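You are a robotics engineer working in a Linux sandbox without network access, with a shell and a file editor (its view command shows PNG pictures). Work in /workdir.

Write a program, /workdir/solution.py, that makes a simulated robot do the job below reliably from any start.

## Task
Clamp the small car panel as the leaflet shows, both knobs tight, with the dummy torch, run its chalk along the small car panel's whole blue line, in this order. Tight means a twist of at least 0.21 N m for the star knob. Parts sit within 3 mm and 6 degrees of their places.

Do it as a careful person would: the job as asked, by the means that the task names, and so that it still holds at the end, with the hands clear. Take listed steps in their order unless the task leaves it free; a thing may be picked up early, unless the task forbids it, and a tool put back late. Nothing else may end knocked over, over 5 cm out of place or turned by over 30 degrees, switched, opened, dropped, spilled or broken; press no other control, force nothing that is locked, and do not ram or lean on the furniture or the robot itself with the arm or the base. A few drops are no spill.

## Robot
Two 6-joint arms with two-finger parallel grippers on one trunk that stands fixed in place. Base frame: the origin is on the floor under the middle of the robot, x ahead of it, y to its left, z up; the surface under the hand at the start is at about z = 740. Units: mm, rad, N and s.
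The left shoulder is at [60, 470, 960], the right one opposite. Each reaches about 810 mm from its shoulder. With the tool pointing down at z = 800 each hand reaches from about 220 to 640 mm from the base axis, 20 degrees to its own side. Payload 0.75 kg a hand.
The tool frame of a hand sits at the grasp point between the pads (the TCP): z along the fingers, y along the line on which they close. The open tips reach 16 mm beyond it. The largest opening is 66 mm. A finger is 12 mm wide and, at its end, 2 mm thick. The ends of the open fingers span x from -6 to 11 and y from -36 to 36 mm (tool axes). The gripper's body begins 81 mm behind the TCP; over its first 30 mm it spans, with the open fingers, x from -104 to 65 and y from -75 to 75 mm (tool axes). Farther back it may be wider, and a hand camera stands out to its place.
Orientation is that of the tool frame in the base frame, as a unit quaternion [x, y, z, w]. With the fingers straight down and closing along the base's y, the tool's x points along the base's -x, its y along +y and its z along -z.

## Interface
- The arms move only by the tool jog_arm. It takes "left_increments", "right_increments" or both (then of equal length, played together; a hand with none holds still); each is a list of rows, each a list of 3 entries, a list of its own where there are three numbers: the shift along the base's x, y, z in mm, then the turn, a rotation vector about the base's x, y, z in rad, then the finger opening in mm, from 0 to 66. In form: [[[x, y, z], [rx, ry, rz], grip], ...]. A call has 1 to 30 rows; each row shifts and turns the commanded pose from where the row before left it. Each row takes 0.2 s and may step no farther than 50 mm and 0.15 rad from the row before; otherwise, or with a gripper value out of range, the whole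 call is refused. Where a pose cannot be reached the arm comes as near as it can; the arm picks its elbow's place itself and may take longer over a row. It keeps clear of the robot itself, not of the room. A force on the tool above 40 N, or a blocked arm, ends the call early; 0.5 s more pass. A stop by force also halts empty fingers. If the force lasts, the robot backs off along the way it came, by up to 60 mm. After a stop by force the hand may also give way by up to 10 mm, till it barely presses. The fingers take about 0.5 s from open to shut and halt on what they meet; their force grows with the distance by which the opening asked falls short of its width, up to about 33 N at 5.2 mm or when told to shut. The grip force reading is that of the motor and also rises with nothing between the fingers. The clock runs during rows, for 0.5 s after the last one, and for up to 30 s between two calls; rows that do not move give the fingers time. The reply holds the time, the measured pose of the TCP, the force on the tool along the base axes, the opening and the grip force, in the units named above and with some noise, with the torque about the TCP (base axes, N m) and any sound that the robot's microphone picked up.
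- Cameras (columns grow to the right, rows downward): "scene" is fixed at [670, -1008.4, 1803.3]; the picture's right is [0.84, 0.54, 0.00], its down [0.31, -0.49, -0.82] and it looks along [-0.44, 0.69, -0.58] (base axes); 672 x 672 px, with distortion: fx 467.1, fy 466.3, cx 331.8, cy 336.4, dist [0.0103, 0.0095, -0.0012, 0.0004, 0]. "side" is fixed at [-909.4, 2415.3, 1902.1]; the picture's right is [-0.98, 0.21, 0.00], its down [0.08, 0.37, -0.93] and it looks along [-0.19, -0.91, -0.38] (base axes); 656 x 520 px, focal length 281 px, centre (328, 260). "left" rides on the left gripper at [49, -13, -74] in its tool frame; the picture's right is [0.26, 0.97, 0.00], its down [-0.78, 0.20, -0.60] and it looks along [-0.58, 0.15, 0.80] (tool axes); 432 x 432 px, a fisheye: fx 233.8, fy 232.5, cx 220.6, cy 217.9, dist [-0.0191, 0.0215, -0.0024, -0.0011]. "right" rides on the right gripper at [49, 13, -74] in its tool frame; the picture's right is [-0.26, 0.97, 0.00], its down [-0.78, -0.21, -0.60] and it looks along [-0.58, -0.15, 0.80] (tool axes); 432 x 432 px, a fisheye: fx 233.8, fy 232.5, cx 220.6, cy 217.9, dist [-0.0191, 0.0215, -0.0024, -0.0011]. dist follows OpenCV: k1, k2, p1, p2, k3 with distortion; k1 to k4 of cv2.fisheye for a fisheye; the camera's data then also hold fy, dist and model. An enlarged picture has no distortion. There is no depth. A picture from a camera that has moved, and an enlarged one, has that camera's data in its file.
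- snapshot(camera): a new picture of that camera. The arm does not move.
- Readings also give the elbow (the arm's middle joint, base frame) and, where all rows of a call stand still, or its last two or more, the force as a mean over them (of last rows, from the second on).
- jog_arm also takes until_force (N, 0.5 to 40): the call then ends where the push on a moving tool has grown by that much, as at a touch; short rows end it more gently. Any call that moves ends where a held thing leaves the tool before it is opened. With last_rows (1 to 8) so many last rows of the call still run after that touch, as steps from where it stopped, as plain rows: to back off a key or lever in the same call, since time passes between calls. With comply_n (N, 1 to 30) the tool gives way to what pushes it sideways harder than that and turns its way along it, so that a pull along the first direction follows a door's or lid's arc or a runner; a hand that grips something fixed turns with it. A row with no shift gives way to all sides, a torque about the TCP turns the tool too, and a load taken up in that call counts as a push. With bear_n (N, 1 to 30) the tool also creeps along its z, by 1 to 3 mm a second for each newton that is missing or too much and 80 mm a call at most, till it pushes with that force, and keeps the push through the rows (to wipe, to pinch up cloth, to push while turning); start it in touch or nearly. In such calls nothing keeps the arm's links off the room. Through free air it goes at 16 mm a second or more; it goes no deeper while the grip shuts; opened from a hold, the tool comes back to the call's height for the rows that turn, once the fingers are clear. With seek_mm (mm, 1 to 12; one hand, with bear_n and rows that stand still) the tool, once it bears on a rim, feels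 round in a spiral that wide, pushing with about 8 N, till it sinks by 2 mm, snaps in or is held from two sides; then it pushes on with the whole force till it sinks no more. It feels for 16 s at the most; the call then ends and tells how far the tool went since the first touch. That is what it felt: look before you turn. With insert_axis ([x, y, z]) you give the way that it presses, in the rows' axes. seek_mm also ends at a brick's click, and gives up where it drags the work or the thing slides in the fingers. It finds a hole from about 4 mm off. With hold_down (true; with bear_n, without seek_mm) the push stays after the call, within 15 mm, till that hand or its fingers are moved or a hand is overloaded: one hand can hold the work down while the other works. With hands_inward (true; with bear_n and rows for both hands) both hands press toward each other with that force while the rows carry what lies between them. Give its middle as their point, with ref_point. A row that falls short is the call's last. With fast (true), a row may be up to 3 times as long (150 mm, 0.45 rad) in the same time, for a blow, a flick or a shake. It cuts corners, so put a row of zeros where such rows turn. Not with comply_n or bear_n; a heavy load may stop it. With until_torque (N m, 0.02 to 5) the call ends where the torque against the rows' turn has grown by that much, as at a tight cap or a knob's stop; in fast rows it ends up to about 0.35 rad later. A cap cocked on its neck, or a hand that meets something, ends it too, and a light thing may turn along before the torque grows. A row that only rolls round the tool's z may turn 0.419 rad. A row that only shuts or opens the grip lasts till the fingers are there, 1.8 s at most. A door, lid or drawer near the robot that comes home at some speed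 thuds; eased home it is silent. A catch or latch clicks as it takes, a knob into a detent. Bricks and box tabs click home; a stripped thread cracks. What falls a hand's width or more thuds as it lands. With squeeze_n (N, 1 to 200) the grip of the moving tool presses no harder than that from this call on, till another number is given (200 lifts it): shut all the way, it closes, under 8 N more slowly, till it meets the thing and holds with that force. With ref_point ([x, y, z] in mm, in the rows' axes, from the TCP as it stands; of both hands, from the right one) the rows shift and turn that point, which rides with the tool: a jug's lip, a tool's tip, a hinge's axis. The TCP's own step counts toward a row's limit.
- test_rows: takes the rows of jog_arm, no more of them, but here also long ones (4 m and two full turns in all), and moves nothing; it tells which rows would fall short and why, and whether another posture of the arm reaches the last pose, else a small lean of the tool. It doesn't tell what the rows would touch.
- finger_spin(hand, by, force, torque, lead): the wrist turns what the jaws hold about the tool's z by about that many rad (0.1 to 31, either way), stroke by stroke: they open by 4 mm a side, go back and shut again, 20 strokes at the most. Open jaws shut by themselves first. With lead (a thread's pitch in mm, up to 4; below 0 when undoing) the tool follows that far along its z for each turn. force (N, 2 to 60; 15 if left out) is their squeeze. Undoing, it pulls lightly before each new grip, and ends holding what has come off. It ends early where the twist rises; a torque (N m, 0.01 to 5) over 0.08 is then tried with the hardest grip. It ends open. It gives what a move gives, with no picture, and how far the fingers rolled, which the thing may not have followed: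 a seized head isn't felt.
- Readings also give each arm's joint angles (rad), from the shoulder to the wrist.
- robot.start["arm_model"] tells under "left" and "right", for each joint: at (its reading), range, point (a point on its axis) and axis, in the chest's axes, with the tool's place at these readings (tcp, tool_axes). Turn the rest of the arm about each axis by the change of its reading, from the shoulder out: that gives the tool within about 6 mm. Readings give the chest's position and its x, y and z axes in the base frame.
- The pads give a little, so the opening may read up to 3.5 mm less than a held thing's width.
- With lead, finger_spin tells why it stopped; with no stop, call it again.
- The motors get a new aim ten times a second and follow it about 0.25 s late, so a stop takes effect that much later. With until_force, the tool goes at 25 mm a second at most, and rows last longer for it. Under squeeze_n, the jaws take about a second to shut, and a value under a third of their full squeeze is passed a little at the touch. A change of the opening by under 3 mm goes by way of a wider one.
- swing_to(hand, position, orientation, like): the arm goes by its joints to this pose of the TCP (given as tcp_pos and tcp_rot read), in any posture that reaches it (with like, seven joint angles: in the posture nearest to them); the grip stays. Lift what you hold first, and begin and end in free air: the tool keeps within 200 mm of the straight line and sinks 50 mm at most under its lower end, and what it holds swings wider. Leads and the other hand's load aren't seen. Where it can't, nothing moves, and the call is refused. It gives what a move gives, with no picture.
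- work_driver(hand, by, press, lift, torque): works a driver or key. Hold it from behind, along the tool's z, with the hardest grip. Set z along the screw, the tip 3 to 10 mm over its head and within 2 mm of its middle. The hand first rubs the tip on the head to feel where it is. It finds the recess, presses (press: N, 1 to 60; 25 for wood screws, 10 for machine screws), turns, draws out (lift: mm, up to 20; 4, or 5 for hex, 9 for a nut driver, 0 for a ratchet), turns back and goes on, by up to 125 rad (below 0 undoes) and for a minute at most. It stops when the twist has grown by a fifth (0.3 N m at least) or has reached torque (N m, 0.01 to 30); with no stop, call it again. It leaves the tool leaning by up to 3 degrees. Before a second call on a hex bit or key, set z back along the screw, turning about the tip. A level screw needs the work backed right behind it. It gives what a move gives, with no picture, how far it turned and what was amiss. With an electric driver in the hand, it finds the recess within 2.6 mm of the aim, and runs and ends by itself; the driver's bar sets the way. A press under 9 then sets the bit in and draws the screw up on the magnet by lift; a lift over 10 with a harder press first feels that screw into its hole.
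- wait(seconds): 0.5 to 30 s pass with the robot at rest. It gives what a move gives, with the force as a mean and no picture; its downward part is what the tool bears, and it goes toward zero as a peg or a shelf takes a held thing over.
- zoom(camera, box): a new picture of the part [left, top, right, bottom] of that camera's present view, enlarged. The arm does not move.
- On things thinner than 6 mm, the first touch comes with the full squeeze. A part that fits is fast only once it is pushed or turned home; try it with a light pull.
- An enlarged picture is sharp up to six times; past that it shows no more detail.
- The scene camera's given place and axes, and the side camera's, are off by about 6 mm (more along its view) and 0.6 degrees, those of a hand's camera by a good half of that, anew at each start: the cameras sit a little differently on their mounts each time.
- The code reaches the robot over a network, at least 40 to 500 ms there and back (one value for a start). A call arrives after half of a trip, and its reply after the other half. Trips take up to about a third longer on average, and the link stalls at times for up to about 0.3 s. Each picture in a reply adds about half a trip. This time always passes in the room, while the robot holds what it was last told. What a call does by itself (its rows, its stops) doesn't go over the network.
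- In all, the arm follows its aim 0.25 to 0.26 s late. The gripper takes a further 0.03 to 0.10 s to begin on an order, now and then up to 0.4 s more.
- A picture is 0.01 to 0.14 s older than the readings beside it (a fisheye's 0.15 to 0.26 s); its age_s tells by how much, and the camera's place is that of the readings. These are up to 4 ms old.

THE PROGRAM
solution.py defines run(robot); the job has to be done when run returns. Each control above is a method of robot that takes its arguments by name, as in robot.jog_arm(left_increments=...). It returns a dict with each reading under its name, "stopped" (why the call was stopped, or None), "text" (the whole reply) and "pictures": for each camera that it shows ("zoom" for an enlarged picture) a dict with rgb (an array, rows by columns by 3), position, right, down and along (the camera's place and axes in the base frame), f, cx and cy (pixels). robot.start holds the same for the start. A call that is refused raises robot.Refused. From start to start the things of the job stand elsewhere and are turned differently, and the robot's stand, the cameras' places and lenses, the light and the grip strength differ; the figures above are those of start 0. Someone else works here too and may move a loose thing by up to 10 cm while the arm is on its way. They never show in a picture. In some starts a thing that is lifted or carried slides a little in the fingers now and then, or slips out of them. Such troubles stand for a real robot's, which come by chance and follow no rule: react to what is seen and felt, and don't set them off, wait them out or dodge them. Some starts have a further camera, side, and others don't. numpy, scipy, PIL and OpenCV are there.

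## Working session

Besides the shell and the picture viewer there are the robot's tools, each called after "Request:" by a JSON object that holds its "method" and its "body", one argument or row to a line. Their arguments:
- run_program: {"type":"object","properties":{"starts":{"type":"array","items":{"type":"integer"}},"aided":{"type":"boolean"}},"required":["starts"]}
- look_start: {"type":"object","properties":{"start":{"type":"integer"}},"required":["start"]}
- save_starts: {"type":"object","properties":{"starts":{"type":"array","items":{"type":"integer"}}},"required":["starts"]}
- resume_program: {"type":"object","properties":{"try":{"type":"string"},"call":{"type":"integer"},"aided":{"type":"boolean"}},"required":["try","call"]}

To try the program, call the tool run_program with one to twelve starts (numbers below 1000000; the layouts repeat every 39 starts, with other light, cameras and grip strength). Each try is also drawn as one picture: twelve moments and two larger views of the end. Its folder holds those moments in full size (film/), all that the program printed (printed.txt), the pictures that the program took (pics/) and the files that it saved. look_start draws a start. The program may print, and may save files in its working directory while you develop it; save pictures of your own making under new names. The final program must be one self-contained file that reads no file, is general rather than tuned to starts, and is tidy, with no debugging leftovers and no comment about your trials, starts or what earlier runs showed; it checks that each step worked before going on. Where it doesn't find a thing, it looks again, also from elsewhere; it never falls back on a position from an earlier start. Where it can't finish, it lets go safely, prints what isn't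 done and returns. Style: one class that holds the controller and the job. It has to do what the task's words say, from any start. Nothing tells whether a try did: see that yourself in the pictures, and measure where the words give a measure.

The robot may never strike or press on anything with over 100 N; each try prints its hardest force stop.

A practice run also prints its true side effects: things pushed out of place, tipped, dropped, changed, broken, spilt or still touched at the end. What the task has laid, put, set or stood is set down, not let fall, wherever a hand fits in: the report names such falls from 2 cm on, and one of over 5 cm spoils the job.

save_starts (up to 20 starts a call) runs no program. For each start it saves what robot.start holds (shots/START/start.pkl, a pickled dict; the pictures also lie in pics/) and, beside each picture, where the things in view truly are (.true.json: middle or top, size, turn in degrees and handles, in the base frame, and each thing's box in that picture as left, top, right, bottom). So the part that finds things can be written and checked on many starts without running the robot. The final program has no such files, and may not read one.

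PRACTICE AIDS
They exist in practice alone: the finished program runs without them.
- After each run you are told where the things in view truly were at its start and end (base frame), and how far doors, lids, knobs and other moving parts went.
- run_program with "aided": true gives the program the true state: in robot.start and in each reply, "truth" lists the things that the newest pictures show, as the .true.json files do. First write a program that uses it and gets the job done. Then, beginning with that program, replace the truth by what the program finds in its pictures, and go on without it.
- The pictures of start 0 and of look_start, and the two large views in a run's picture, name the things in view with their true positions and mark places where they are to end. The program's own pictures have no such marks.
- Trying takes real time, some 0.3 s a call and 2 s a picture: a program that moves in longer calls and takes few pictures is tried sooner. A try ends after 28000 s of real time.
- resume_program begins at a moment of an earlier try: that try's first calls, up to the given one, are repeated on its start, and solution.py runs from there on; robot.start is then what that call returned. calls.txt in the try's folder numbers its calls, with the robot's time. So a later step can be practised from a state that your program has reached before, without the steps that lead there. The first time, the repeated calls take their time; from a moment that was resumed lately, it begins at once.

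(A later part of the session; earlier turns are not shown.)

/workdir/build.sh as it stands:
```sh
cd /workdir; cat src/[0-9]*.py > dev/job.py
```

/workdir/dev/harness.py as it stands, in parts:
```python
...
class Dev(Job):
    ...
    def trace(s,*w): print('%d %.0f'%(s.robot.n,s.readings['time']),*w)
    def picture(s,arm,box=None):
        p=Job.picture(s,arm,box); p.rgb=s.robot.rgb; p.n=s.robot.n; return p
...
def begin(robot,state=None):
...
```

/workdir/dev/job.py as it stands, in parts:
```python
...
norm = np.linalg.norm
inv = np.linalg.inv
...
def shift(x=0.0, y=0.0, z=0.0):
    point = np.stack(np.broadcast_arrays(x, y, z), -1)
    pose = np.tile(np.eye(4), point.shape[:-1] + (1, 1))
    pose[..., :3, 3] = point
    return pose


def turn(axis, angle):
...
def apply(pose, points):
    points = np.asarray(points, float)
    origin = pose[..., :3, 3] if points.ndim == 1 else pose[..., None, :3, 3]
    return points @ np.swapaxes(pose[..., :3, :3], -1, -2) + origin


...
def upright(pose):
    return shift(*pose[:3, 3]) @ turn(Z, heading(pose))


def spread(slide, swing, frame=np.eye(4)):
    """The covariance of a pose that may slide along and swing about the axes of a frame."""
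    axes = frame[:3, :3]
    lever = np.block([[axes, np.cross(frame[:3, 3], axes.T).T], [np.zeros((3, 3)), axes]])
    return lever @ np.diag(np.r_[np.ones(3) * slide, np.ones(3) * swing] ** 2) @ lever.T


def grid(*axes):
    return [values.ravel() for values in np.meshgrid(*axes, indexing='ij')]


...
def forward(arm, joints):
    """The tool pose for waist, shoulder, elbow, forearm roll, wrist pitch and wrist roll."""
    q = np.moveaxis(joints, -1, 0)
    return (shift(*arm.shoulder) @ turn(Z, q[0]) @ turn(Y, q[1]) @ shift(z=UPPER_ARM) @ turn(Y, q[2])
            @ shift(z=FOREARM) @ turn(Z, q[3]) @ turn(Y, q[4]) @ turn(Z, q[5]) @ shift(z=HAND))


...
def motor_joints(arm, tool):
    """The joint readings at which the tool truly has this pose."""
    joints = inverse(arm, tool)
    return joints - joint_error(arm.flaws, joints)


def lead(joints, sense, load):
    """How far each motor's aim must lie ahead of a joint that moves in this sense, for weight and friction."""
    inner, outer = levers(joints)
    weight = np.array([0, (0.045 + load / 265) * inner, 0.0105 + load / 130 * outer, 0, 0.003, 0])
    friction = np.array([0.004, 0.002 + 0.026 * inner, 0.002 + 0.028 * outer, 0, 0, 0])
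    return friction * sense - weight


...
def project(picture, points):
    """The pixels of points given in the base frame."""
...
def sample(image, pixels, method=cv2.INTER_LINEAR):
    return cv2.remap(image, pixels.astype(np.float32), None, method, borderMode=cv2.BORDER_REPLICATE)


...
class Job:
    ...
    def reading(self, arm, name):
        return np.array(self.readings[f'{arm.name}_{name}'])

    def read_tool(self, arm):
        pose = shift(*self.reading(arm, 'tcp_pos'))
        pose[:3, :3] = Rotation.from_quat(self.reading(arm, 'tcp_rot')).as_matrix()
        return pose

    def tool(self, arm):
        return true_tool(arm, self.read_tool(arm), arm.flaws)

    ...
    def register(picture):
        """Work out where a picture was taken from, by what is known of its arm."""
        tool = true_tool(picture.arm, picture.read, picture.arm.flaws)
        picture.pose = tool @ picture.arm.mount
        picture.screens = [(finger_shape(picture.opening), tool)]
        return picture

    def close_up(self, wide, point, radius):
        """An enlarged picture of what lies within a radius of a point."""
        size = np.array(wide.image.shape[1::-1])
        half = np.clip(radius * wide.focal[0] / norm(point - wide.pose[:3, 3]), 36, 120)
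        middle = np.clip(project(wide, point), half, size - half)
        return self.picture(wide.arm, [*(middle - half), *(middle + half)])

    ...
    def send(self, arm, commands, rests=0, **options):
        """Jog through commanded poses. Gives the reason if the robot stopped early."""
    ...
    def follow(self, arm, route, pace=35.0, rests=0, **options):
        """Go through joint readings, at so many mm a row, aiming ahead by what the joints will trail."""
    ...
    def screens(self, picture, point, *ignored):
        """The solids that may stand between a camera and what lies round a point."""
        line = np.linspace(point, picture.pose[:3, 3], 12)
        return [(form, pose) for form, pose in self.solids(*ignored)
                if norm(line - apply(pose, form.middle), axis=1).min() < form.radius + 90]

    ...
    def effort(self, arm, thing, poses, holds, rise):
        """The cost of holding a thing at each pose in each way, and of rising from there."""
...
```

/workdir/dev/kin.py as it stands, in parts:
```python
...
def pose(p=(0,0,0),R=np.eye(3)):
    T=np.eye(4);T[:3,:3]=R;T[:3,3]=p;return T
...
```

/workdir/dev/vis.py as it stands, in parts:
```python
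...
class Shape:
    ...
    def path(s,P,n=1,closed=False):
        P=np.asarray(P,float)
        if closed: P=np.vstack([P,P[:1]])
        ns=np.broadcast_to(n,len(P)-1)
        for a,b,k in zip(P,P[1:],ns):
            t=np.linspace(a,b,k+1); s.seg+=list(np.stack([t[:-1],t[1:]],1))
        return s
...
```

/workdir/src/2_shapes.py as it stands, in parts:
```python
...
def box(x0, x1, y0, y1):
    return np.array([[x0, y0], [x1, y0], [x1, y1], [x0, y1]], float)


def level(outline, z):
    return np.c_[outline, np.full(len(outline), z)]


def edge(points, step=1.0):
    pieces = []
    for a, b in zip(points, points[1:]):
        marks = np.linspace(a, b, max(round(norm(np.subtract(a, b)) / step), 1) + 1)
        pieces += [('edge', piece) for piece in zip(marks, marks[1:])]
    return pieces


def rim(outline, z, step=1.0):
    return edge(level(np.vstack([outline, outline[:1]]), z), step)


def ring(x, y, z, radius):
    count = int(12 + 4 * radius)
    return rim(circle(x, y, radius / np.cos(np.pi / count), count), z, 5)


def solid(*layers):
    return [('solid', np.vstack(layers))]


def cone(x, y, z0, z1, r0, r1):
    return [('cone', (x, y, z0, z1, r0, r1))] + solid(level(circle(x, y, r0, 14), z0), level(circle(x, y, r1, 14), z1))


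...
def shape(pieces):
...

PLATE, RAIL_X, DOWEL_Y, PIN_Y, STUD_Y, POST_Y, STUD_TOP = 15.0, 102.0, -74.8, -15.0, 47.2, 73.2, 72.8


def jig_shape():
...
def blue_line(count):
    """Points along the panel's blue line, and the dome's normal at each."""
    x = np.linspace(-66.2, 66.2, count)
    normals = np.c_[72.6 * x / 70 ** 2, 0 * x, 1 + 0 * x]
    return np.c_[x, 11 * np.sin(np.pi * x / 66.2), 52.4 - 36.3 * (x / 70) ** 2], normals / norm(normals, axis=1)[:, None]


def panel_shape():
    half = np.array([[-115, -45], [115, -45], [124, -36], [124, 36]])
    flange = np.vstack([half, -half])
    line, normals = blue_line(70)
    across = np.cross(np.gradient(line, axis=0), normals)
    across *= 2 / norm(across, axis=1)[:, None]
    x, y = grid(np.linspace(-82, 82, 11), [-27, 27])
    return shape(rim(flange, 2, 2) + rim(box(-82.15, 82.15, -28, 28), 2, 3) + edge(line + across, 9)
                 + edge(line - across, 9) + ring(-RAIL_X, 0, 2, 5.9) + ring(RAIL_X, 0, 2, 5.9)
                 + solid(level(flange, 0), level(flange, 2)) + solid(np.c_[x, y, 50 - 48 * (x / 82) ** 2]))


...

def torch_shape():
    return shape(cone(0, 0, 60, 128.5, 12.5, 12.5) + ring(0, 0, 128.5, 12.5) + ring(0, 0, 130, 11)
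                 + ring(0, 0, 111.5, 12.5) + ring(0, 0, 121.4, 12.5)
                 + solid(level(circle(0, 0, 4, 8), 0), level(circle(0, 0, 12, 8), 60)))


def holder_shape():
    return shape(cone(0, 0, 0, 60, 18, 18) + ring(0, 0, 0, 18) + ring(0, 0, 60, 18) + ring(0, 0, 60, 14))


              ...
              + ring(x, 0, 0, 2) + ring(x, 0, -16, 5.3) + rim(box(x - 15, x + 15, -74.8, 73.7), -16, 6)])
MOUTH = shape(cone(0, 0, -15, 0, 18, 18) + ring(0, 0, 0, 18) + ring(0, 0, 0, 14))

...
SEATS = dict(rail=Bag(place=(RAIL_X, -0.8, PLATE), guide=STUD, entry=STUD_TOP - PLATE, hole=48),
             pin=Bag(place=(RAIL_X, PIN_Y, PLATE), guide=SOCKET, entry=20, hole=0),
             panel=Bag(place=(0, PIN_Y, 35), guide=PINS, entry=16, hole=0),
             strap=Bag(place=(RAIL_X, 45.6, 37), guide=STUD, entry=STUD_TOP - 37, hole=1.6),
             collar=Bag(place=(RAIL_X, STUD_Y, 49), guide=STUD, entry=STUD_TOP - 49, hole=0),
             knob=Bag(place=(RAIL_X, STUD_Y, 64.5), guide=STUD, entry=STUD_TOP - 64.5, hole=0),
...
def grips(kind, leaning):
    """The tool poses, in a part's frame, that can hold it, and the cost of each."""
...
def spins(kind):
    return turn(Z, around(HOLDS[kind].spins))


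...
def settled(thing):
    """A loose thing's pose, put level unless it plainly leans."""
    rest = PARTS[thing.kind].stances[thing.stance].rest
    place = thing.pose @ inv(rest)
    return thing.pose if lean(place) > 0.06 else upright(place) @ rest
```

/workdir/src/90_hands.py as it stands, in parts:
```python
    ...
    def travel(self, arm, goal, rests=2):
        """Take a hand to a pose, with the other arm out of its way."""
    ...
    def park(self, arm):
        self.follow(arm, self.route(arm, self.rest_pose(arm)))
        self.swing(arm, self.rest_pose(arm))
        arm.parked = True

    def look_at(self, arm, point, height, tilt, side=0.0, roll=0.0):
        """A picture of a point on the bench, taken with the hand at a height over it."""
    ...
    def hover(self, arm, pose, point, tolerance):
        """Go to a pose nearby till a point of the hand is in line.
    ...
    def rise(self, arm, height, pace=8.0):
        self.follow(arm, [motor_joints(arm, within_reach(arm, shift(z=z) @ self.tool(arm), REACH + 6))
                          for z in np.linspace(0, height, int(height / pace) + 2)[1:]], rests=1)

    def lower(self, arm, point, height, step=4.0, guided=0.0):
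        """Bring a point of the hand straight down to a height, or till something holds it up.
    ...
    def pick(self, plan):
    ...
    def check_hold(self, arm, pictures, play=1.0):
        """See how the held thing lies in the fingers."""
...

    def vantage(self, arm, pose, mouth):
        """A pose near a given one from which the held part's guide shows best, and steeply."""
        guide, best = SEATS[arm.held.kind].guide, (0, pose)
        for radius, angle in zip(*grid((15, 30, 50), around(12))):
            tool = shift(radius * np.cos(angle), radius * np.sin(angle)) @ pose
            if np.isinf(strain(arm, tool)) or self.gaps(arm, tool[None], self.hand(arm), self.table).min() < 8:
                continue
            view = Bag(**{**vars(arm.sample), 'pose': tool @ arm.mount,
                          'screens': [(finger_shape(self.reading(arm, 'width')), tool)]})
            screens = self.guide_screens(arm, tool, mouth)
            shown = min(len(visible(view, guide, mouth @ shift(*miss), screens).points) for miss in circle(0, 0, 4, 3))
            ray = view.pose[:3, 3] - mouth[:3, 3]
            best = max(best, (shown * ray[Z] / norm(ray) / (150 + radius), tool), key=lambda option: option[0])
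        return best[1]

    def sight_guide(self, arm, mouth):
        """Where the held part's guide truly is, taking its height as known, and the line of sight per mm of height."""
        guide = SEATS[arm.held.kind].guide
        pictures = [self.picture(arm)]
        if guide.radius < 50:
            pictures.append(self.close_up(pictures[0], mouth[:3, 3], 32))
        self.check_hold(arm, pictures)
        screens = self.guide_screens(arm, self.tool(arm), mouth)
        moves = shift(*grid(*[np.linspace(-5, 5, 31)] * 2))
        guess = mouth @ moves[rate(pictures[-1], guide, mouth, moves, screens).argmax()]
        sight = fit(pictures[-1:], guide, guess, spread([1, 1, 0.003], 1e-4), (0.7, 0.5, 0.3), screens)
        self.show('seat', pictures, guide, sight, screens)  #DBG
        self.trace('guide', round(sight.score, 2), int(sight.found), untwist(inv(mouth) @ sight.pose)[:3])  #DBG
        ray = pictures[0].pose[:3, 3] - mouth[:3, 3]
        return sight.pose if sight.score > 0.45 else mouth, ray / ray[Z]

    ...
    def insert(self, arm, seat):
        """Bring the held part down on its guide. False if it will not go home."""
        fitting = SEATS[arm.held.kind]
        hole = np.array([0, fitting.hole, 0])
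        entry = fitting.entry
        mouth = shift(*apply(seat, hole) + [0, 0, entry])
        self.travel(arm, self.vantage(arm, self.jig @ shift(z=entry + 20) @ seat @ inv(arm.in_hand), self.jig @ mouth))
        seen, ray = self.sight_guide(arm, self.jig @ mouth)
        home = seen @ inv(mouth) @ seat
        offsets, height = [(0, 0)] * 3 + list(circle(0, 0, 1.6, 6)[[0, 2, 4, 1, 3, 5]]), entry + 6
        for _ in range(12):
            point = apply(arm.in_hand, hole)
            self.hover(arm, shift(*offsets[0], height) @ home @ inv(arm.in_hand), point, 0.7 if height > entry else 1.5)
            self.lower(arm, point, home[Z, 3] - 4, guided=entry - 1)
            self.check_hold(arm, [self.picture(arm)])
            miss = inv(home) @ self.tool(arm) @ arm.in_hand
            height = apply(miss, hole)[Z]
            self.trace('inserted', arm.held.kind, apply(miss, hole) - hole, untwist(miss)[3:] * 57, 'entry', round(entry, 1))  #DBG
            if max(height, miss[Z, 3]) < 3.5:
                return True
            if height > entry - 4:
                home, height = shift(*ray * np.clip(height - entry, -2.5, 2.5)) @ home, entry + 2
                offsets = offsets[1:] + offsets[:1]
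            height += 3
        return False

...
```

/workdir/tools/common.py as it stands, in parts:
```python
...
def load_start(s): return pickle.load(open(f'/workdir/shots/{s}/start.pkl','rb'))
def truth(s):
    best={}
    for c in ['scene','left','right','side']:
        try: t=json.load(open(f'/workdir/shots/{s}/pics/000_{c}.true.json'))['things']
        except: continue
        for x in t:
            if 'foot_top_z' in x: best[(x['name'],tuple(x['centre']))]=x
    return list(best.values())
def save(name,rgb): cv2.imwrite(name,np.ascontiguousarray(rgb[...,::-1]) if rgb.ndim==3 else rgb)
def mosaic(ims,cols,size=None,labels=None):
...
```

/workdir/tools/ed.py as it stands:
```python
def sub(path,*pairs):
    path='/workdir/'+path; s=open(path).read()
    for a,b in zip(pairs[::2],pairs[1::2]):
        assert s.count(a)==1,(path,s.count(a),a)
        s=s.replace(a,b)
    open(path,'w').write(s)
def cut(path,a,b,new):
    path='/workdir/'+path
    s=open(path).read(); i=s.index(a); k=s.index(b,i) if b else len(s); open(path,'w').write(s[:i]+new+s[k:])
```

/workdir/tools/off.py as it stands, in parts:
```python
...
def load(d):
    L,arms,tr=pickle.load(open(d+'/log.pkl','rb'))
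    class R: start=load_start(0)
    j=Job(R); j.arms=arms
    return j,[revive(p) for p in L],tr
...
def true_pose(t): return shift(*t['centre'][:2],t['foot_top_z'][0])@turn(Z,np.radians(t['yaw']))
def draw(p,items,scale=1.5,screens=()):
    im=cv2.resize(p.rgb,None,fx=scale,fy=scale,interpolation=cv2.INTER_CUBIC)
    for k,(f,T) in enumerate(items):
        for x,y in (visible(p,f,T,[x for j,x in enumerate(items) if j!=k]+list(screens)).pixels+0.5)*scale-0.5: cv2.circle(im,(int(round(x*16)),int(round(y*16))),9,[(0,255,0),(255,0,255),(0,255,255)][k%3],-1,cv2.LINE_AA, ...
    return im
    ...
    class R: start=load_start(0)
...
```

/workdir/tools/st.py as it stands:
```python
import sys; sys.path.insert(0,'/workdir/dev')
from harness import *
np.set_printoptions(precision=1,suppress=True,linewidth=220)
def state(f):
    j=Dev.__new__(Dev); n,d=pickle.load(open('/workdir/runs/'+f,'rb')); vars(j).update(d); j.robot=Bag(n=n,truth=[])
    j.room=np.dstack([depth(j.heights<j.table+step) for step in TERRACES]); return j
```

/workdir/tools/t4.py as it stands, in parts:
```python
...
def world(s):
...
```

View /workdir/tmp/a.png

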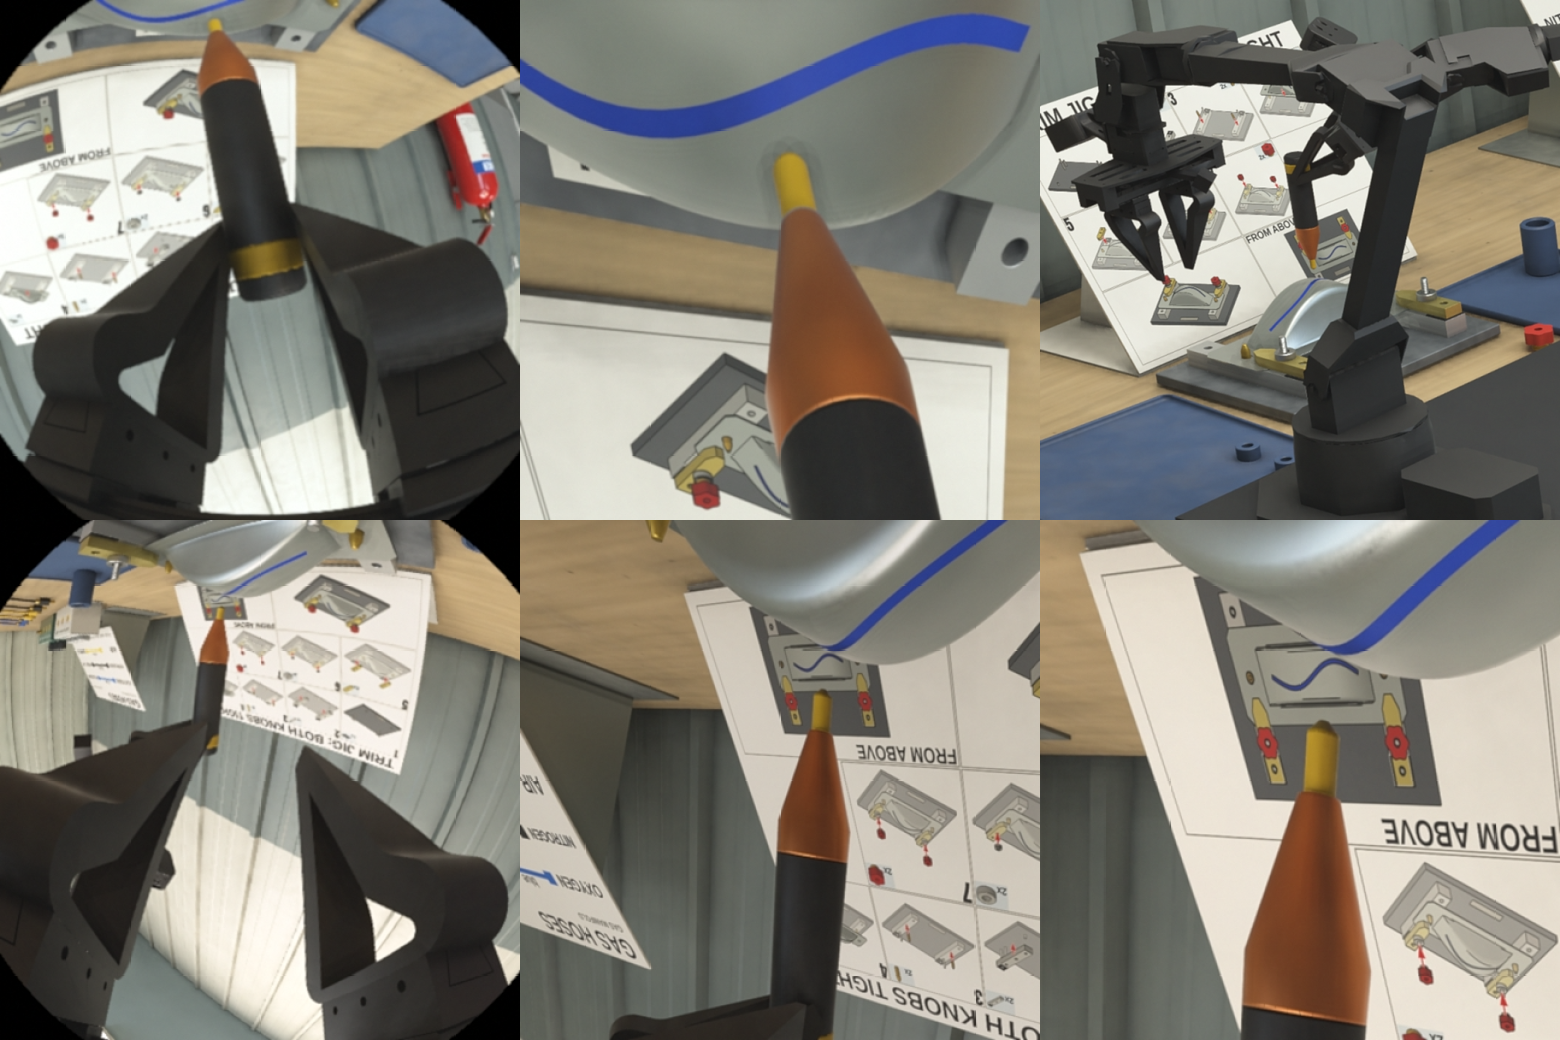

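```bash
cd /workdir/tools && ls ../runs/027_start11/dbg/*.pkl && cat off.py | head -40 && cat > fittorch.py <<'EOF'
from st import *
def revive(f):
    d=pickle.load(open('/workdir/runs/'+f,'rb'))
    for p in d['pictures']: p.image=cv2.GaussianBlur(np.float32(p.rgb),(0,0),.8); Job.register(p)
    return d
def form(a,r0,b,r1,c,d,R=12.5):
    return shape(cone(0,0,0,a,1,r0)+cone(0,0,a,b,r0,r0)+cone(0,0,b,c,r1,R)+cone(0,0,c,128.5,R,R)+ring(0,0,0,1)+ring(0,0,a,r0)+ring(0,0,b,r1)+ring(0,0,d,R)+ring(0, 0, 128.5, R) + ring(0, 0, 130, 11)+ ring(0, 0, 111.5, R) + ring(0, 0, 121.4, R))
if __name__=='__main__':
  D=[revive(f[len('/workdir/runs/'):]) for f in sorted(glob.glob('/workdir/runs/027_start11/dbg/*.pkl'))[-2:]]
  x=np.array([2.5,3,15,4.2,46,59.5])
  def sc(x):
    out=[]
    for d in D:
        s=fit(d['pictures'],form(*x),d['sight'].pose,spread(5,[.05,.05,.001]),(4,3,2,1,.5,.3,.2,.2)); out.append(s)
    return out
  for it in range(3):
    for k,st in enumerate([.5,.1,.7,.15,.7,.7]):
        opts=[x+np.eye(6)[k]*st*m for m in (-2,-1,0,1,2)]
        v=[sum(s.score for s in sc(o)) for o in opts]; x=opts[int(np.argmax(v))]
    print(x.tolist(),max(v))
  for d,s in zip(D,sc(x)): print(s.score,s.pose[:3,3],s.pose[:3,2]*57,[t for t in d['truth'] if 'torch' in t['name']])
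EOF
python3 fittorch.py
```

```text
../runs/027_start11/dbg/0544_locate.pkl
../runs/027_start11/dbg/0548_locate.pkl
../runs/027_start11/dbg/0550_locate.pkl
../runs/027_start11/dbg/0560_held.pkl
../runs/027_start11/dbg/0562_held.pkl
../runs/027_start11/dbg/0568_tip.pkl
import sys,time; sys.path[:0]=['/workdir/dev','/workdir/tools']
from common import *; from job import *
np.set_printoptions(precision=2,suppress=True,linewidth=200)
def revive(p):
    p.image=cv2.GaussianBlur(np.float32(p.rgb),(0,0),0.8); p.grain=p.hues=None; return Job.register(p)
def load(d):
    L,arms,tr=pickle.load(open(d+'/log.pkl','rb'))
    class R: start=load_start(0)
    j=Job(R); j.arms=arms
    return j,[revive(p) for p in L],tr
SETS=sorted(glob.glob('/workdir/runs/01[45]_*'))
def true_pose(t): return shift(*t['centre'][:2],t['foot_top_z'][0])@turn(Z,np.radians(t['yaw']))
def draw(p,items,scale=1.5,screens=()):
    im=cv2.resize(p.rgb,None,fx=scale,fy=scale,interpolation=cv2.INTER_CUBIC)
    for k,(f,T) in enumerate(items):
        for x,y in (visible(p,f,T,[x for j,x in enumerate(items) if j!=k]+list(screens)).pixels+0.5)*scale-0.5: cv2.circle(im,(int(round(x*16)),int(round(y*16))),9,[(0,255,0),(255,0,255),(0,255,255)][k%3],-1,cv2.LINE_AA,4)
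    return im
def loadcal(d):
    L,arms,tr,jig=pickle.load(open(d+'/cal.pkl','rb'))
    class R: start=load_start(0)
    j=Job(R); j.arms=arms; j.jig=jig
    return j,[revive(p) for p in L if p.tag!='fing'],tr
KIND={'jig rail':'rail','locating pin':'pin','small car panel':'panel','jig strap':'strap','thrust collar':'collar','star knob':'knob','dummy torch':'torch'}
[1.5, 2.8, 15.7, 4.2, 44.6, 60.9] 1.310507112027552
[1.5, 2.8, 15.7, 4.05, 43.2, 62.3] 1.3593025853039973
[0.5, 2.8, 15.0, 3.75, 43.2, 62.3] 1.385057763839786
0.5959065308377111 [525.8  89.1 847.2] [ 3.7  1.5 56.9] [{'name': 'dummy torch', 'centre': [528.0, 89.0, 911.0], 'size': [25.0, 25.0, 130.0], 'yaw': -164.0, 'tilt': 1, 'foot_top_z': [846.0, 976.0]}]
0.789151233002075 [528.   91.9 838.8] [ 4.1 -3.2 56.8] [{'name': 'dummy torch', 'centre': [528.0, 88.0, 907.0], 'size': [25.0, 25.0, 130.0], 'yaw': -164.0, 'tilt': 1, 'foot_top_z': [841.0, 972.0]}]
```

```bash
cd /workdir/tools && python3 -c "
from fittorch import *
from off import draw
D=[revive(f[len('/workdir/runs/'):]) for f in sorted(glob.glob('/workdir/runs/027_start11/dbg/*.pkl'))[-2:]]
j=state('027_start11/mark_torch.pkl'); R=j.arms[1]
print(D[0]['pictures'][0].read[:3,3],j.read_tool(R)[:3,3],R.command[:3,3],(j.tool(R)@R.in_hand))
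ims=[]
F=form(2,2.9,15,4.2,45,60)
for d in D:
    s=fit(d['pictures'],F,upright(d['sight'].pose),spread(5,[.001,.001,.001]),(6,4,3,2,1,.5,.3,.2,.2)); print(s.score,s.pose[:3,3],s.pose[:3,2]*57)
    ims+=[draw(p,[(F,s.pose)],760/p.rgb.shape[0]) for p in d['pictures'][-2:]]
save('/workdir/tmp/a.png',mosaic(ims,2,760))
"
```

```text
[525.5  82.7 960.2] [525.8  81.3 953.4] [527.71  83.35 973.64] [[  0.27   0.96   0.04 528.93]
 [ -0.96   0.27   0.02  88.16]
 [  0.01  -0.05   1.   840.46]
 [  0.     0.     0.     1.  ]]
0.48016318472900205 [527.51  89.87 847.53] [ 0.19 -0.3  57.  ]
0.6904008090611521 [532.31  87.82 837.58] [ 0.33  0.32 57.  ]
```

View /workdir/tmp/a.png

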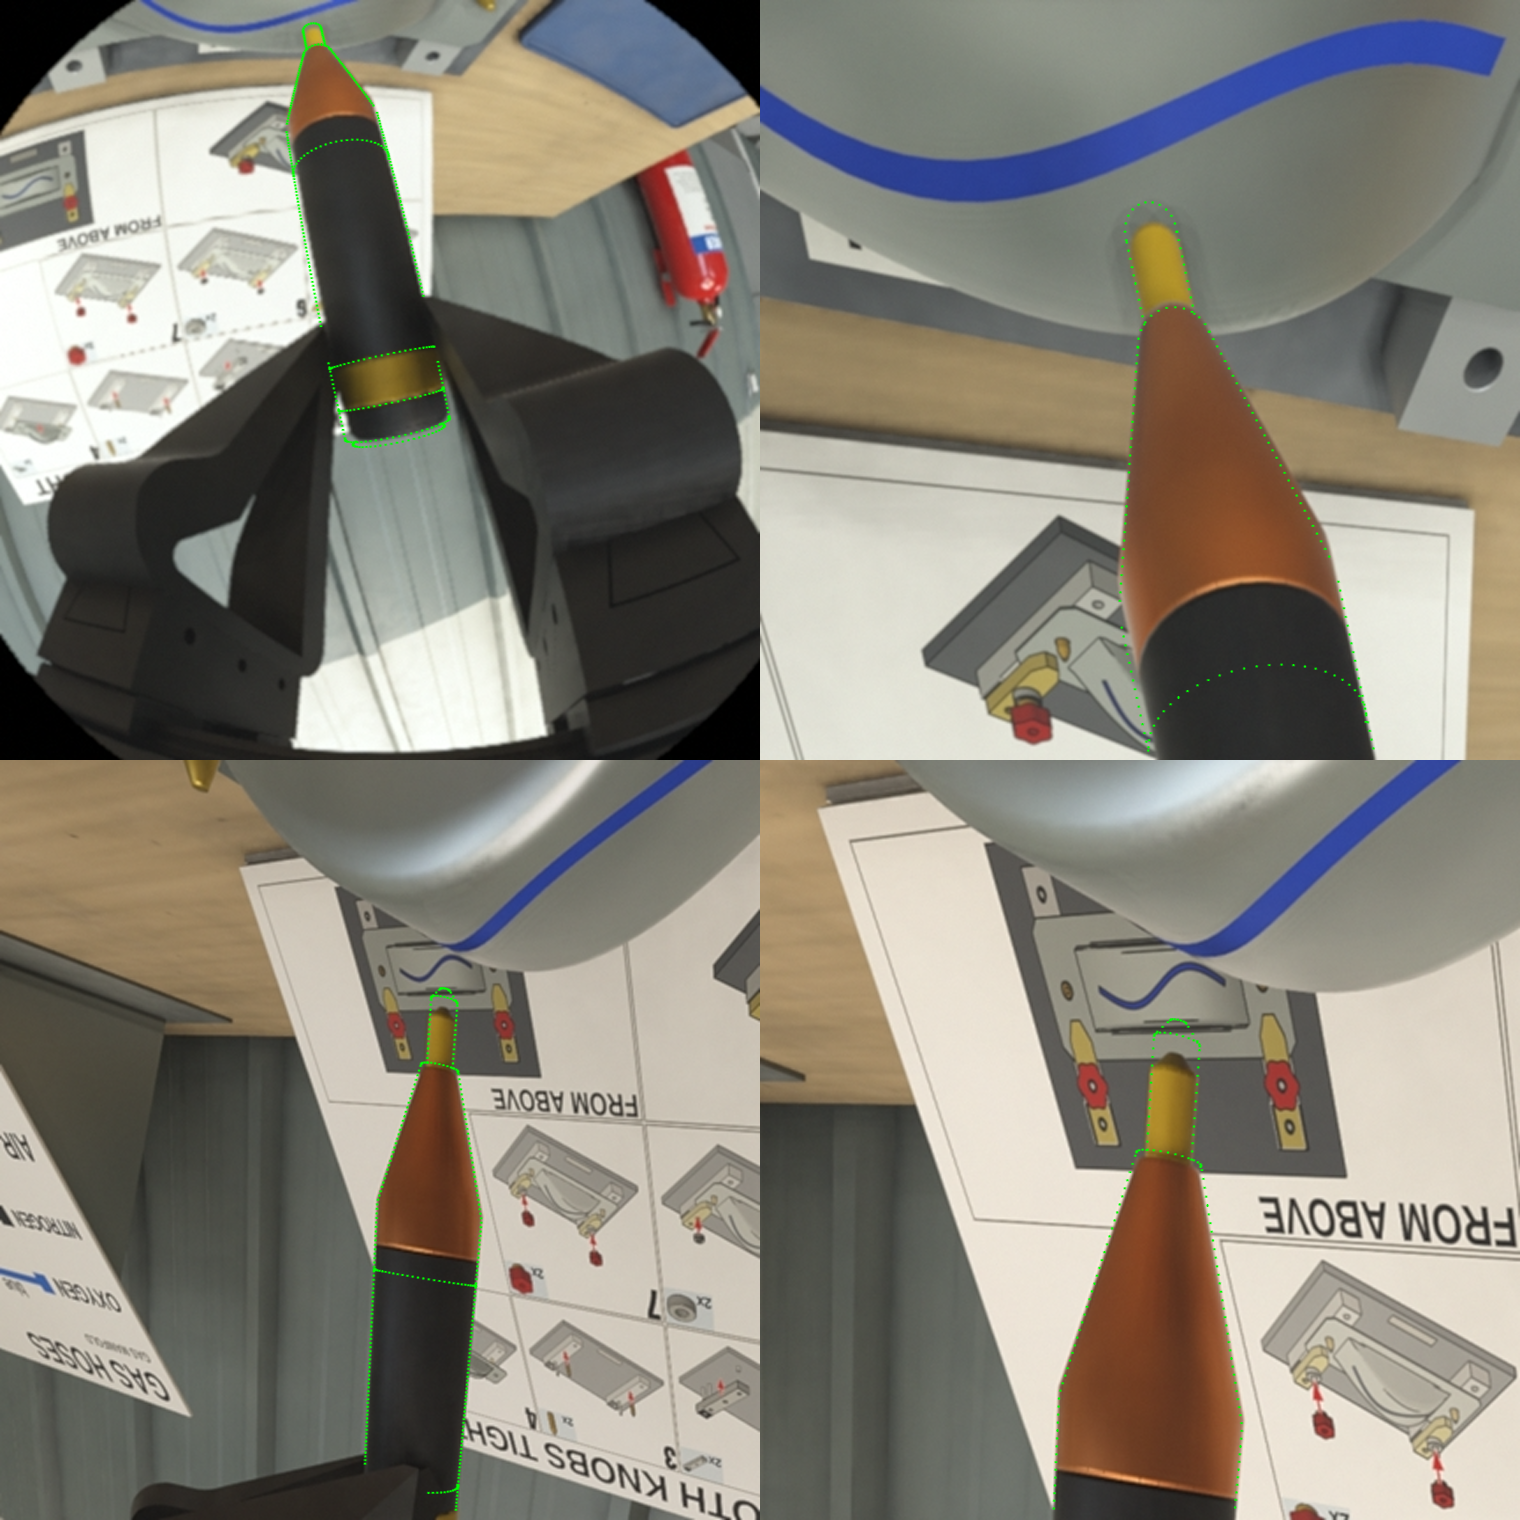

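```bash
cd /workdir/tools && cat > fittorch.py <<'EOF'
from st import *
def revive(f):
    d=pickle.load(open('/workdir/runs/'+f,'rb'))
    for p in d['pictures']: p.image=cv2.GaussianBlur(np.float32(p.rgb),(0,0),.8); Job.register(p)
    return d
def form(a,r0,b,r1,c,d,R,Rb,z0,z1):
    return shape(cone(0,0,0,a,.8,r0)+cone(0,0,a,b,r0,r0)+cone(0,0,b,c,r1,R)+cone(0,0,c,128.5,R,R)+ring(0,0,0,.8)+ring(0,0,a,r0)+ring(0,0,b,r1)+ring(0,0,d,R)+ring(0, 0, 128.5, R) + ring(0, 0, 130, R-1.5)+ ring(0, 0, z0, Rb) + ring(0, 0, z1, Rb))
if __name__=='__main__':
  D=[revive(f[len('/workdir/runs/'):]) for f in sorted(glob.glob('/workdir/runs/027_start11/dbg/*.pkl'))[-3:]]
  x=np.array([2,2.5,12,3.5,42,52,12,12.2,111.5,121.4])
  def sc(x,bl=(1,.5,.3,.2)):
    return [fit(d['pictures'],form(*x),d['sight'].pose,spread(5,[.05,.05,.001]),bl) for d in D]
  for it in range(4):
    for d,s in zip(D,sc(x,(4,3,2,1,.5,.3))): d['sight']=s
    for k,st in enumerate([.4,.1,.5,.15,.7,.5,.1,.1,.4,.4]):
        opts=[x+np.eye(10)[k]*st*m for m in (-1,0,1)]
        v=[sum(s.score for s in sc(o)) for o in opts]; x=opts[int(np.argmax(v))]
    print(x.round(2).tolist(),max(v))
  for d,s in zip(D,sc(x)): print(s.score,s.pose[:3,3],s.pose[:3,2]*57,apply(inv(d['pictures'][0].screens[0][1])@s.pose,[0,0,105]),[t for t in d['truth'] if 'torch' in t['name']])
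EOF
python3 fittorch.py
```

```text
[2.4, 2.6, 12.5, 3.65, 41.3, 51.5, 12.0, 12.1, 111.9, 121.4] 2.230791231487043
[2.8, 2.7, 13.0, 3.65, 40.6, 51.0, 12.0, 12.0, 111.9, 121.4] 2.3125531466913185
[3.2, 2.8, 13.0, 3.8, 40.6, 51.0, 12.1, 12.0, 111.9, 121.8] 2.3507398655340372
[3.2, 2.9, 13.0, 3.8, 40.6, 51.0, 12.2, 11.9, 112.3, 122.2] 2.4071184663289977
0.7397836205598181 [ 510.4 -223.9  819.7] [-0.9  0.6 57. ] [ 4.2 -0.1 12.6] [{'name': 'dummy torch', 'centre': [507.0, -225.0, 886.0], 'size': [25.0, 25.0, 130.0], 'yaw': -90.0, 'tilt': 1, 'foot_top_z': [820.0, 951.0]}]
0.7914242992916295 [529.1  90.5 846.8] [ 0.1  0.1 57. ] [ 5.   0.2 11.7] [{'name': 'dummy torch', 'centre': [528.0, 89.0, 911.0], 'size': [25.0, 25.0, 130.0], 'yaw': -164.0, 'tilt': 1, 'foot_top_z': [846.0, 976.0]}]
0.8759105464775502 [528.7  91.2 841.1] [-0.   0.9 57. ] [-60.2 -31.9 149.2] [{'name': 'dummy torch', 'centre': [528.0, 88.0, 907.0], 'size': [25.0, 25.0, 130.0], 'yaw': -164.0, 'tilt': 1, 'foot_top_z': [841.0, 972.0]}]
```

```bash
cd /workdir/tools && sed -i 's/x=np.array(\[2,2.5.*/x=np.array([3.2,2.9,13,3.9,40.6,51,12.5,12.5,112.3,122.2])/; s/range(4):/range(6):/' fittorch.py && python3 fittorch.py | cut -c1-120
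```

```text
[2.8, 2.9, 12.5, 3.9, 40.6, 50.5, 12.4, 12.5, 112.3, 122.2] 2.4253555432153773
[2.8, 2.9, 12.5, 3.9, 40.6, 50.5, 12.3, 12.5, 112.3, 122.2] 2.432010450843929
[2.8, 2.9, 12.5, 3.9, 40.6, 50.5, 12.3, 12.4, 112.3, 122.2] 2.432292433901348
[2.8, 2.9, 12.5, 3.9, 40.6, 50.5, 12.3, 12.3, 112.3, 122.2] 2.432597860689582
[2.8, 2.9, 12.5, 3.9, 40.6, 50.5, 12.3, 12.3, 112.3, 122.2] 2.4340281005450066
[2.8, 2.9, 12.5, 3.9, 40.6, 50.5, 12.3, 12.3, 112.3, 122.2] 2.4325147213309313
0.739143588865839 [ 510.3 -223.4  819.7] [-0.9  0.7 57. ] [ 3.8 -0.2 13.2] [{'name': 'dummy torch', 'centre': [507.0, -2
0.8024680676190465 [529.4  90.6 846.8] [ 0.5  0.2 57. ] [ 4.4  0.  12.4] [{'name': 'dummy torch', 'centre': [528.0, 89.0
0.8909030648460459 [529.1  90.9 841.5] [ 0.5  0.4 57. ] [-61.1 -32.1 151. ] [{'name': 'dummy torch', 'centre': [528.0, 8
```

```bash
cd /workdir/tools && python3 -c "
from off import *
ims=[]
for s in range(20):
    S=load_start(s); t=[t for t in truth(s) if 'car panel' in t['name']][0]; P=true_pose(t)
    best=None
    for name in ('left','scene'):
        d=S['pictures'][name]; T=shift(*d['position']); T[:3,:3]=np.column_stack([d[k] for k in ('right','down','along')])
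        p=Bag(pose=T,focal=np.array([d['f'],d.get('fy',d['f'])]),centre=np.array([d['cx'],d['cy']]),fisheye=[*d['dist'][::-1],1] if d.get('model')=='fisheye' else None)
        x,y=np.meshgrid(np.arange(-110,110,1.2),np.arange(60,-60,-1.2))
        ims.append(sample(np.array(d['rgb']),project(p,apply(P,np.dstack([x,y,np.maximum(52.4-36.3*(x/70)**2,2)])))))
save('/workdir/tmp/a.png',np.vstack([np.hstack(ims[i:i+8]) for i in range(0,40,8)]))
"
```

```text
(no output)
```

View /workdir/tmp/a.png

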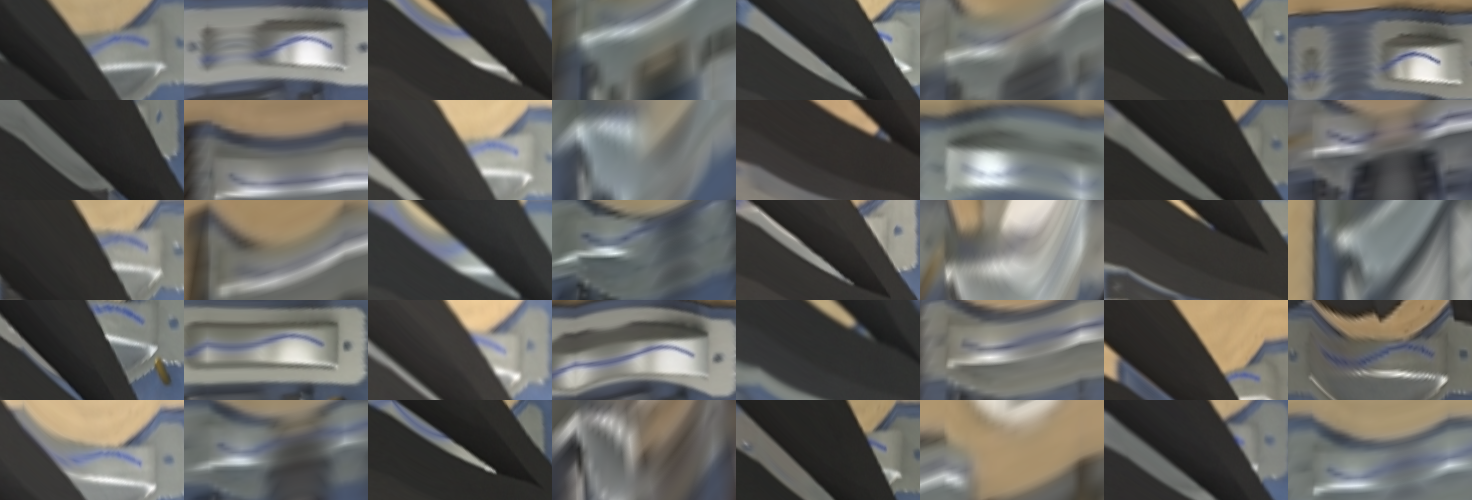

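```bash
cd /workdir && cat > tmp/e.py <<'EOF'
import sys; sys.path.insert(0,'/workdir/tools')
from ed import *
cut('src/2_shapes.py',"def torch_shape","def holder_shape",'''def torch_shape():
    cones = ((0, 2.8, 0.8, 2.9), (2.8, 12.5, 2.9, 2.9), (12.5, 40.6, 3.9, 12.4), (40.6, 128.5, 12.4, 12.4))
    rings = ((0, 0.8), (2.8, 2.9), (12.5, 3.9), (50.5, 12.4), (112.1, 12.4), (122, 12.4), (128.5, 12.4), (130, 11))
    return shape(sum([cone(0, 0, *sizes) for sizes in cones] + [ring(0, 0, *sizes) for sizes in rings], []))


''')
sub('src/2_shapes.py',"""def panel_shape():
    half = np.array([[-115, -45], [115, -45], [124, -36], [124, 36]])
    flange = np.vstack([half, -half])
    line, normals = blue_line(70)
    across = np.cross(np.gradient(line, axis=0), normals)
    across *= 2 / norm(across, axis=1)[:, None]
    x, y = grid(np.linspace(-82, 82, 11), [-27, 27])
    return shape(rim(flange, 2, 2) + rim(box(-82.15, 82.15, -28, 28), 2, 3) + edge(line + across, 9)
                 + edge(line - across, 9) + ring(-RAIL_X, 0, 2, 5.9) + ring(RAIL_X, 0, 2, 5.9)
                 + solid(level(flange, 0), level(flange, 2)) + solid(np.c_[x, y, 50 - 48 * (x / 82) ** 2]))
""",'''def dome(top):
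    """The panel's dome and its blue line, with the middle of that at a height."""
    line, normals = blue_line(70)
    across = np.cross(np.gradient(line, axis=0), normals)
    across *= 2 / norm(across, axis=1)[:, None]
    x, y = grid(np.linspace(-82, 82, 11), [-27, 27])
    return (edge(line + [0, 0, top] + across, 9) + edge(line + [0, 0, top] - across, 9)
            + solid(np.c_[x, y, top - 2.4 - 48 * (x / 82) ** 2]))


def panel_shape():
    half = np.array([[-115, -45], [115, -45], [124, -36], [124, 36]])
    flange = np.vstack([half, -half])
    return shape(rim(flange, 2, 2) + rim(box(-82.15, 82.15, -28, 28), 2, 3) + ring(-RAIL_X, 0, 2, 5.9)
                 + ring(RAIL_X, 0, 2, 5.9) + solid(level(flange, 0), level(flange, 2)) + dome(DOME_TOP))
''',"52.4 - 36.3 * (x / 70) ** 2]","-36.3 * (x / 70) ** 2]",
"Points along the panel's blue line, and","Points along the panel's blue line, counted from its middle, and",
"47.2, 73.2, 72.8\n","47.2, 73.2, 72.8\nDOME_TOP, CHALK_RADIUS = 52.4, 3.0\n",
"MOUTH = shape(","LINE = shape(dome(0))\nMOUTH = shape(")
sub('src/90_hands.py',"def vantage(self, arm, pose, mouth)","def vantage(self, arm, pose, guide, mouth)",
"guide, best = SEATS[arm.held.kind].guide, (0, pose)","best = 0, pose",
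"def sight_guide(self, arm, mouth)","def sight_guide(self, arm, guide, mouth)",
"""        guide = SEATS[arm.held.kind].guide
        pictures = [self.picture(arm)]
        if guide.radius < 50:
            pictures.append(self.close_up(pictures[0], mouth[:3, 3], 32))
""","""        pictures = [self.picture(arm)]
        if guide.radius < 100:
            pictures.append(self.close_up(pictures[0], mouth[:3, 3], max(32, 0.8 * guide.radius)))
""","spread([1, 1, 0.003], 1e-4)","spread([1, 1, 0.003], [1e-4, 1e-4, 0.005])",
"""        self.travel(arm, self.vantage(arm, self.jig @ shift(z=entry + 20) @ seat @ inv(arm.in_hand), self.jig @ mouth))
        seen, ray = self.sight_guide(arm, self.jig @ mouth)
""","""        above = self.jig @ shift(z=entry + 20) @ seat @ inv(arm.in_hand)
        self.travel(arm, self.vantage(arm, above, fitting.guide, self.jig @ mouth))
        seen, ray = self.sight_guide(arm, fitting.guide, self.jig @ mouth)
""")
EOF
python3 tmp/e.py && cat > src/93_chalk.py <<'EOF'
    # ------------------------------------------------------------ the torch

    def plan_chalk(self, torch, top):
        """Choose the arm, the hold and the torch's slant with which it reaches the whole line."""
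        holds, turns = grips('torch', False)[0][3:9], spins('torch')
        line, normals = blue_line(7)
        options = []
        for arm in self.arms:
            takes = self.effort(arm, torch, settled(torch) @ turns, holds, 75)
            for angle in np.arange(0, 0.75, 0.05):
                slant = turn(Z, np.arctan2(*(top[:3, 3] - arm.shoulder)[1::-1])) @ turn(Y, -angle)
                poses = shift(*apply(top, line).T) @ slant
                steepness = (normals @ top[:3, :3].T @ slant[:3, Z]).min()
                costs = takes.min(0) + self.effort(arm, torch, poses, holds, 10).max(0) + 6 * (1 - steepness)
                best = costs.argmin()
                options.append(Bag(cost=costs[best], thing=torch, arm=arm, attitude=slant @ holds[best],
                                   hold=turns[takes[:, best].argmin()] @ holds[best]))
        plan = min(options, key=lambda option: option.cost)
        if np.isinf(plan.cost):
            raise RuntimeError('no hand can lead the torch along the line')
        self.trace('== plan chalk', plan.arm.name, round(plan.cost, 1), 'hold', round(np.degrees(-np.arcsin(plan.hold[2, 0]))), 'hand', round(np.degrees(-np.arcsin(plan.attitude[2, 0]))))  #DBG
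        return plan

    @staticmethod
    def chalk(arm):
        """The centre of the chalk's round end, in the tool frame."""
        return apply(arm.in_hand, [0, 0, CHALK_RADIUS])

    def pointing(self, arm, attitude, point):
        """The tool pose, turned like another, that has the chalk at a point."""
        return shift(*point - apply(attitude, self.chalk(arm))) @ attitude

    def find_line(self, arm, attitude, top):
        """The pose of the line's middle, as seen and then touched with the chalk."""
        self.travel(arm, self.pointing(arm, attitude, apply(top, [0, 0, 22])))
        top, ray = self.sight_guide(arm, LINE, top)
        self.hover(arm, self.pointing(arm, attitude, apply(top, [0, 0, 12])), self.chalk(arm), 0.8)
        self.lower(arm, self.chalk(arm), top[Z, 3] - 4, 2)
        height = apply(self.tool(arm), self.chalk(arm))[Z] - top[Z, 3] - CHALK_RADIUS
        self.trace('touch', height, ray)  #DBG
        self.rise(arm, 12)
        return shift(*ray * np.clip(height, -3, 3)) @ top

    def draw(self, arm, attitude, path, normals, press):
        """Lead the chalk along a path, pressing lightly. Gives how far it was from each point."""
        approach = (path + 10 * normals)[len(path) // 2::-1]
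        self.follow(arm, [motor_joints(arm, self.pointing(arm, attitude, point)) for point in approach[::2]])
        self.hover(arm, self.pointing(arm, attitude, path[0] + [0, 0, 8]), self.chalk(arm), 0.8)
        steps = [(path[0] + [0, 0, 4], None), (path[0], normals[0]), *zip(path, normals)]
        last, misses = motor_joints(arm, self.pointing(arm, attitude, path[0] + [0, 0, 8])), []
        for point, normal in steps:
            pose = self.pointing(arm, attitude, point)
            joints = motor_joints(arm, pose)
            arm.sense, last = np.clip(arm.sense + (joints - last) / 0.003, -1, 1), joints
            joints = motor_joints(arm, shift(*arm.bias - (0 if normal is None else press * normal)) @ pose)
            self.send(arm, [forward(arm, joints + lead(joints, 0.87 * arm.sense, self.load(arm)))])
            if normal is not None:
                miss = point - apply(self.tool(arm), self.chalk(arm))
                arm.bias = np.clip(arm.bias + 0.4 * (miss - normal * (miss @ normal)), -9, 9)
                misses.append(miss)
                self.trace('  draw', miss - normal * (miss @ normal), round(-miss @ normal, 1), 'bias', arm.bias, 'sense', arm.sense[:3], self.reading(arm, 'ft_force'))  #DBG
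                if len(misses) % 5 == 0:
                    self.check_hold(arm, [self.picture(arm)])
        return np.array(misses[1:])

EOF
sh build.sh && cat > solution.py <<'EOF'
import sys; sys.path.insert(0,'/workdir/dev')
from harness import *
def run(robot):
    j=begin(robot,'020_start11/mark_collar2.pkl')
    def take():
        torch=[t for t in j.things if t.kind=='torch'][0]
        j.top=j.jig@shift(*SEATS['panel'].place)@shift(z=DOME_TOP)
        j.cplan=j.plan_chalk(torch,j.top)
        j.pick(j.cplan)
    def find(): j.top=j.find_line(j.cplan.arm,j.cplan.attitude,j.top)
    def draw():
        arm=j.cplan.arm
        line,normals=blue_line(41); path=apply(j.top,line+CHALK_RADIUS*normals); normals=normals@j.top[:3,:3].T
        if norm(path[0]-arm.shoulder)<norm(path[-1]-arm.shoulder): path,normals=path[::-1],normals[::-1]
        j.draw(arm,j.cplan.attitude,path,normals,2.0)
        j.rise(arm,60)
        j.park(arm)
        L=j.arms[0]; p=j.look_at(L,j.top[:3,3],170,0); z=j.close_up(p,j.top[:3,3],75)
    steps(j,[('torch',take),('find',find),('draw',draw)])
EOF
cd tools; python3 -c "
from t4 import *
for s in range(20):
  j=world(s); T=[t for t in j.things if t.kind=='torch'][0]; j.trace=lambda *w:print(s,*w)
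  for kind,seat in list(SEATS.items())[:6]:
    for t,sd in zip([t for t in j.things if t.kind==kind],(1,-1)): t.seat=shift(*np.multiply(seat.place,[sd,1,1]))
  try: j.plan_chalk(T,j.jig@shift(*SEATS['panel'].place)@shift(z=DOME_TOP))
  except RuntimeError as e: print(s,e)
"
```

```text
0 == plan chalk right 2.2 hold 42 hand 42
1 == plan chalk right 4.1 hold 28 hand 48
2 == plan chalk right 3.2 hold 35 hand 46
3 == plan chalk right 2.7 hold 35 hand 43
4 == plan chalk right 3.1 hold 42 hand 47
5 == plan chalk right 1.9 hold 35 hand 35
6 == plan chalk right 3.3 hold 35 hand 46
7 == plan chalk right 2.9 hold 48 hand 48
8 no hand can lead the torch along the line
9 == plan chalk right 3.6 hold 28 hand 45
10 == plan chalk right 2.2 hold 42 hand 42
11 no hand can lead the torch along the line
12 == plan chalk right 2.8 hold 48 hand 48
13 == plan chalk right 3.8 hold 35 hand 49
14 == plan chalk right 2.9 hold 42 hand 47
15 == plan chalk right 2.0 hold 35 hand 35
16 == plan chalk right 2.2 hold 42 hand 42
17 == plan chalk right 3.4 hold 35 hand 49
18 == plan chalk right 2.8 hold 42 hand 44
19 == plan chalk right 2.5 hold 42 hand 44
```

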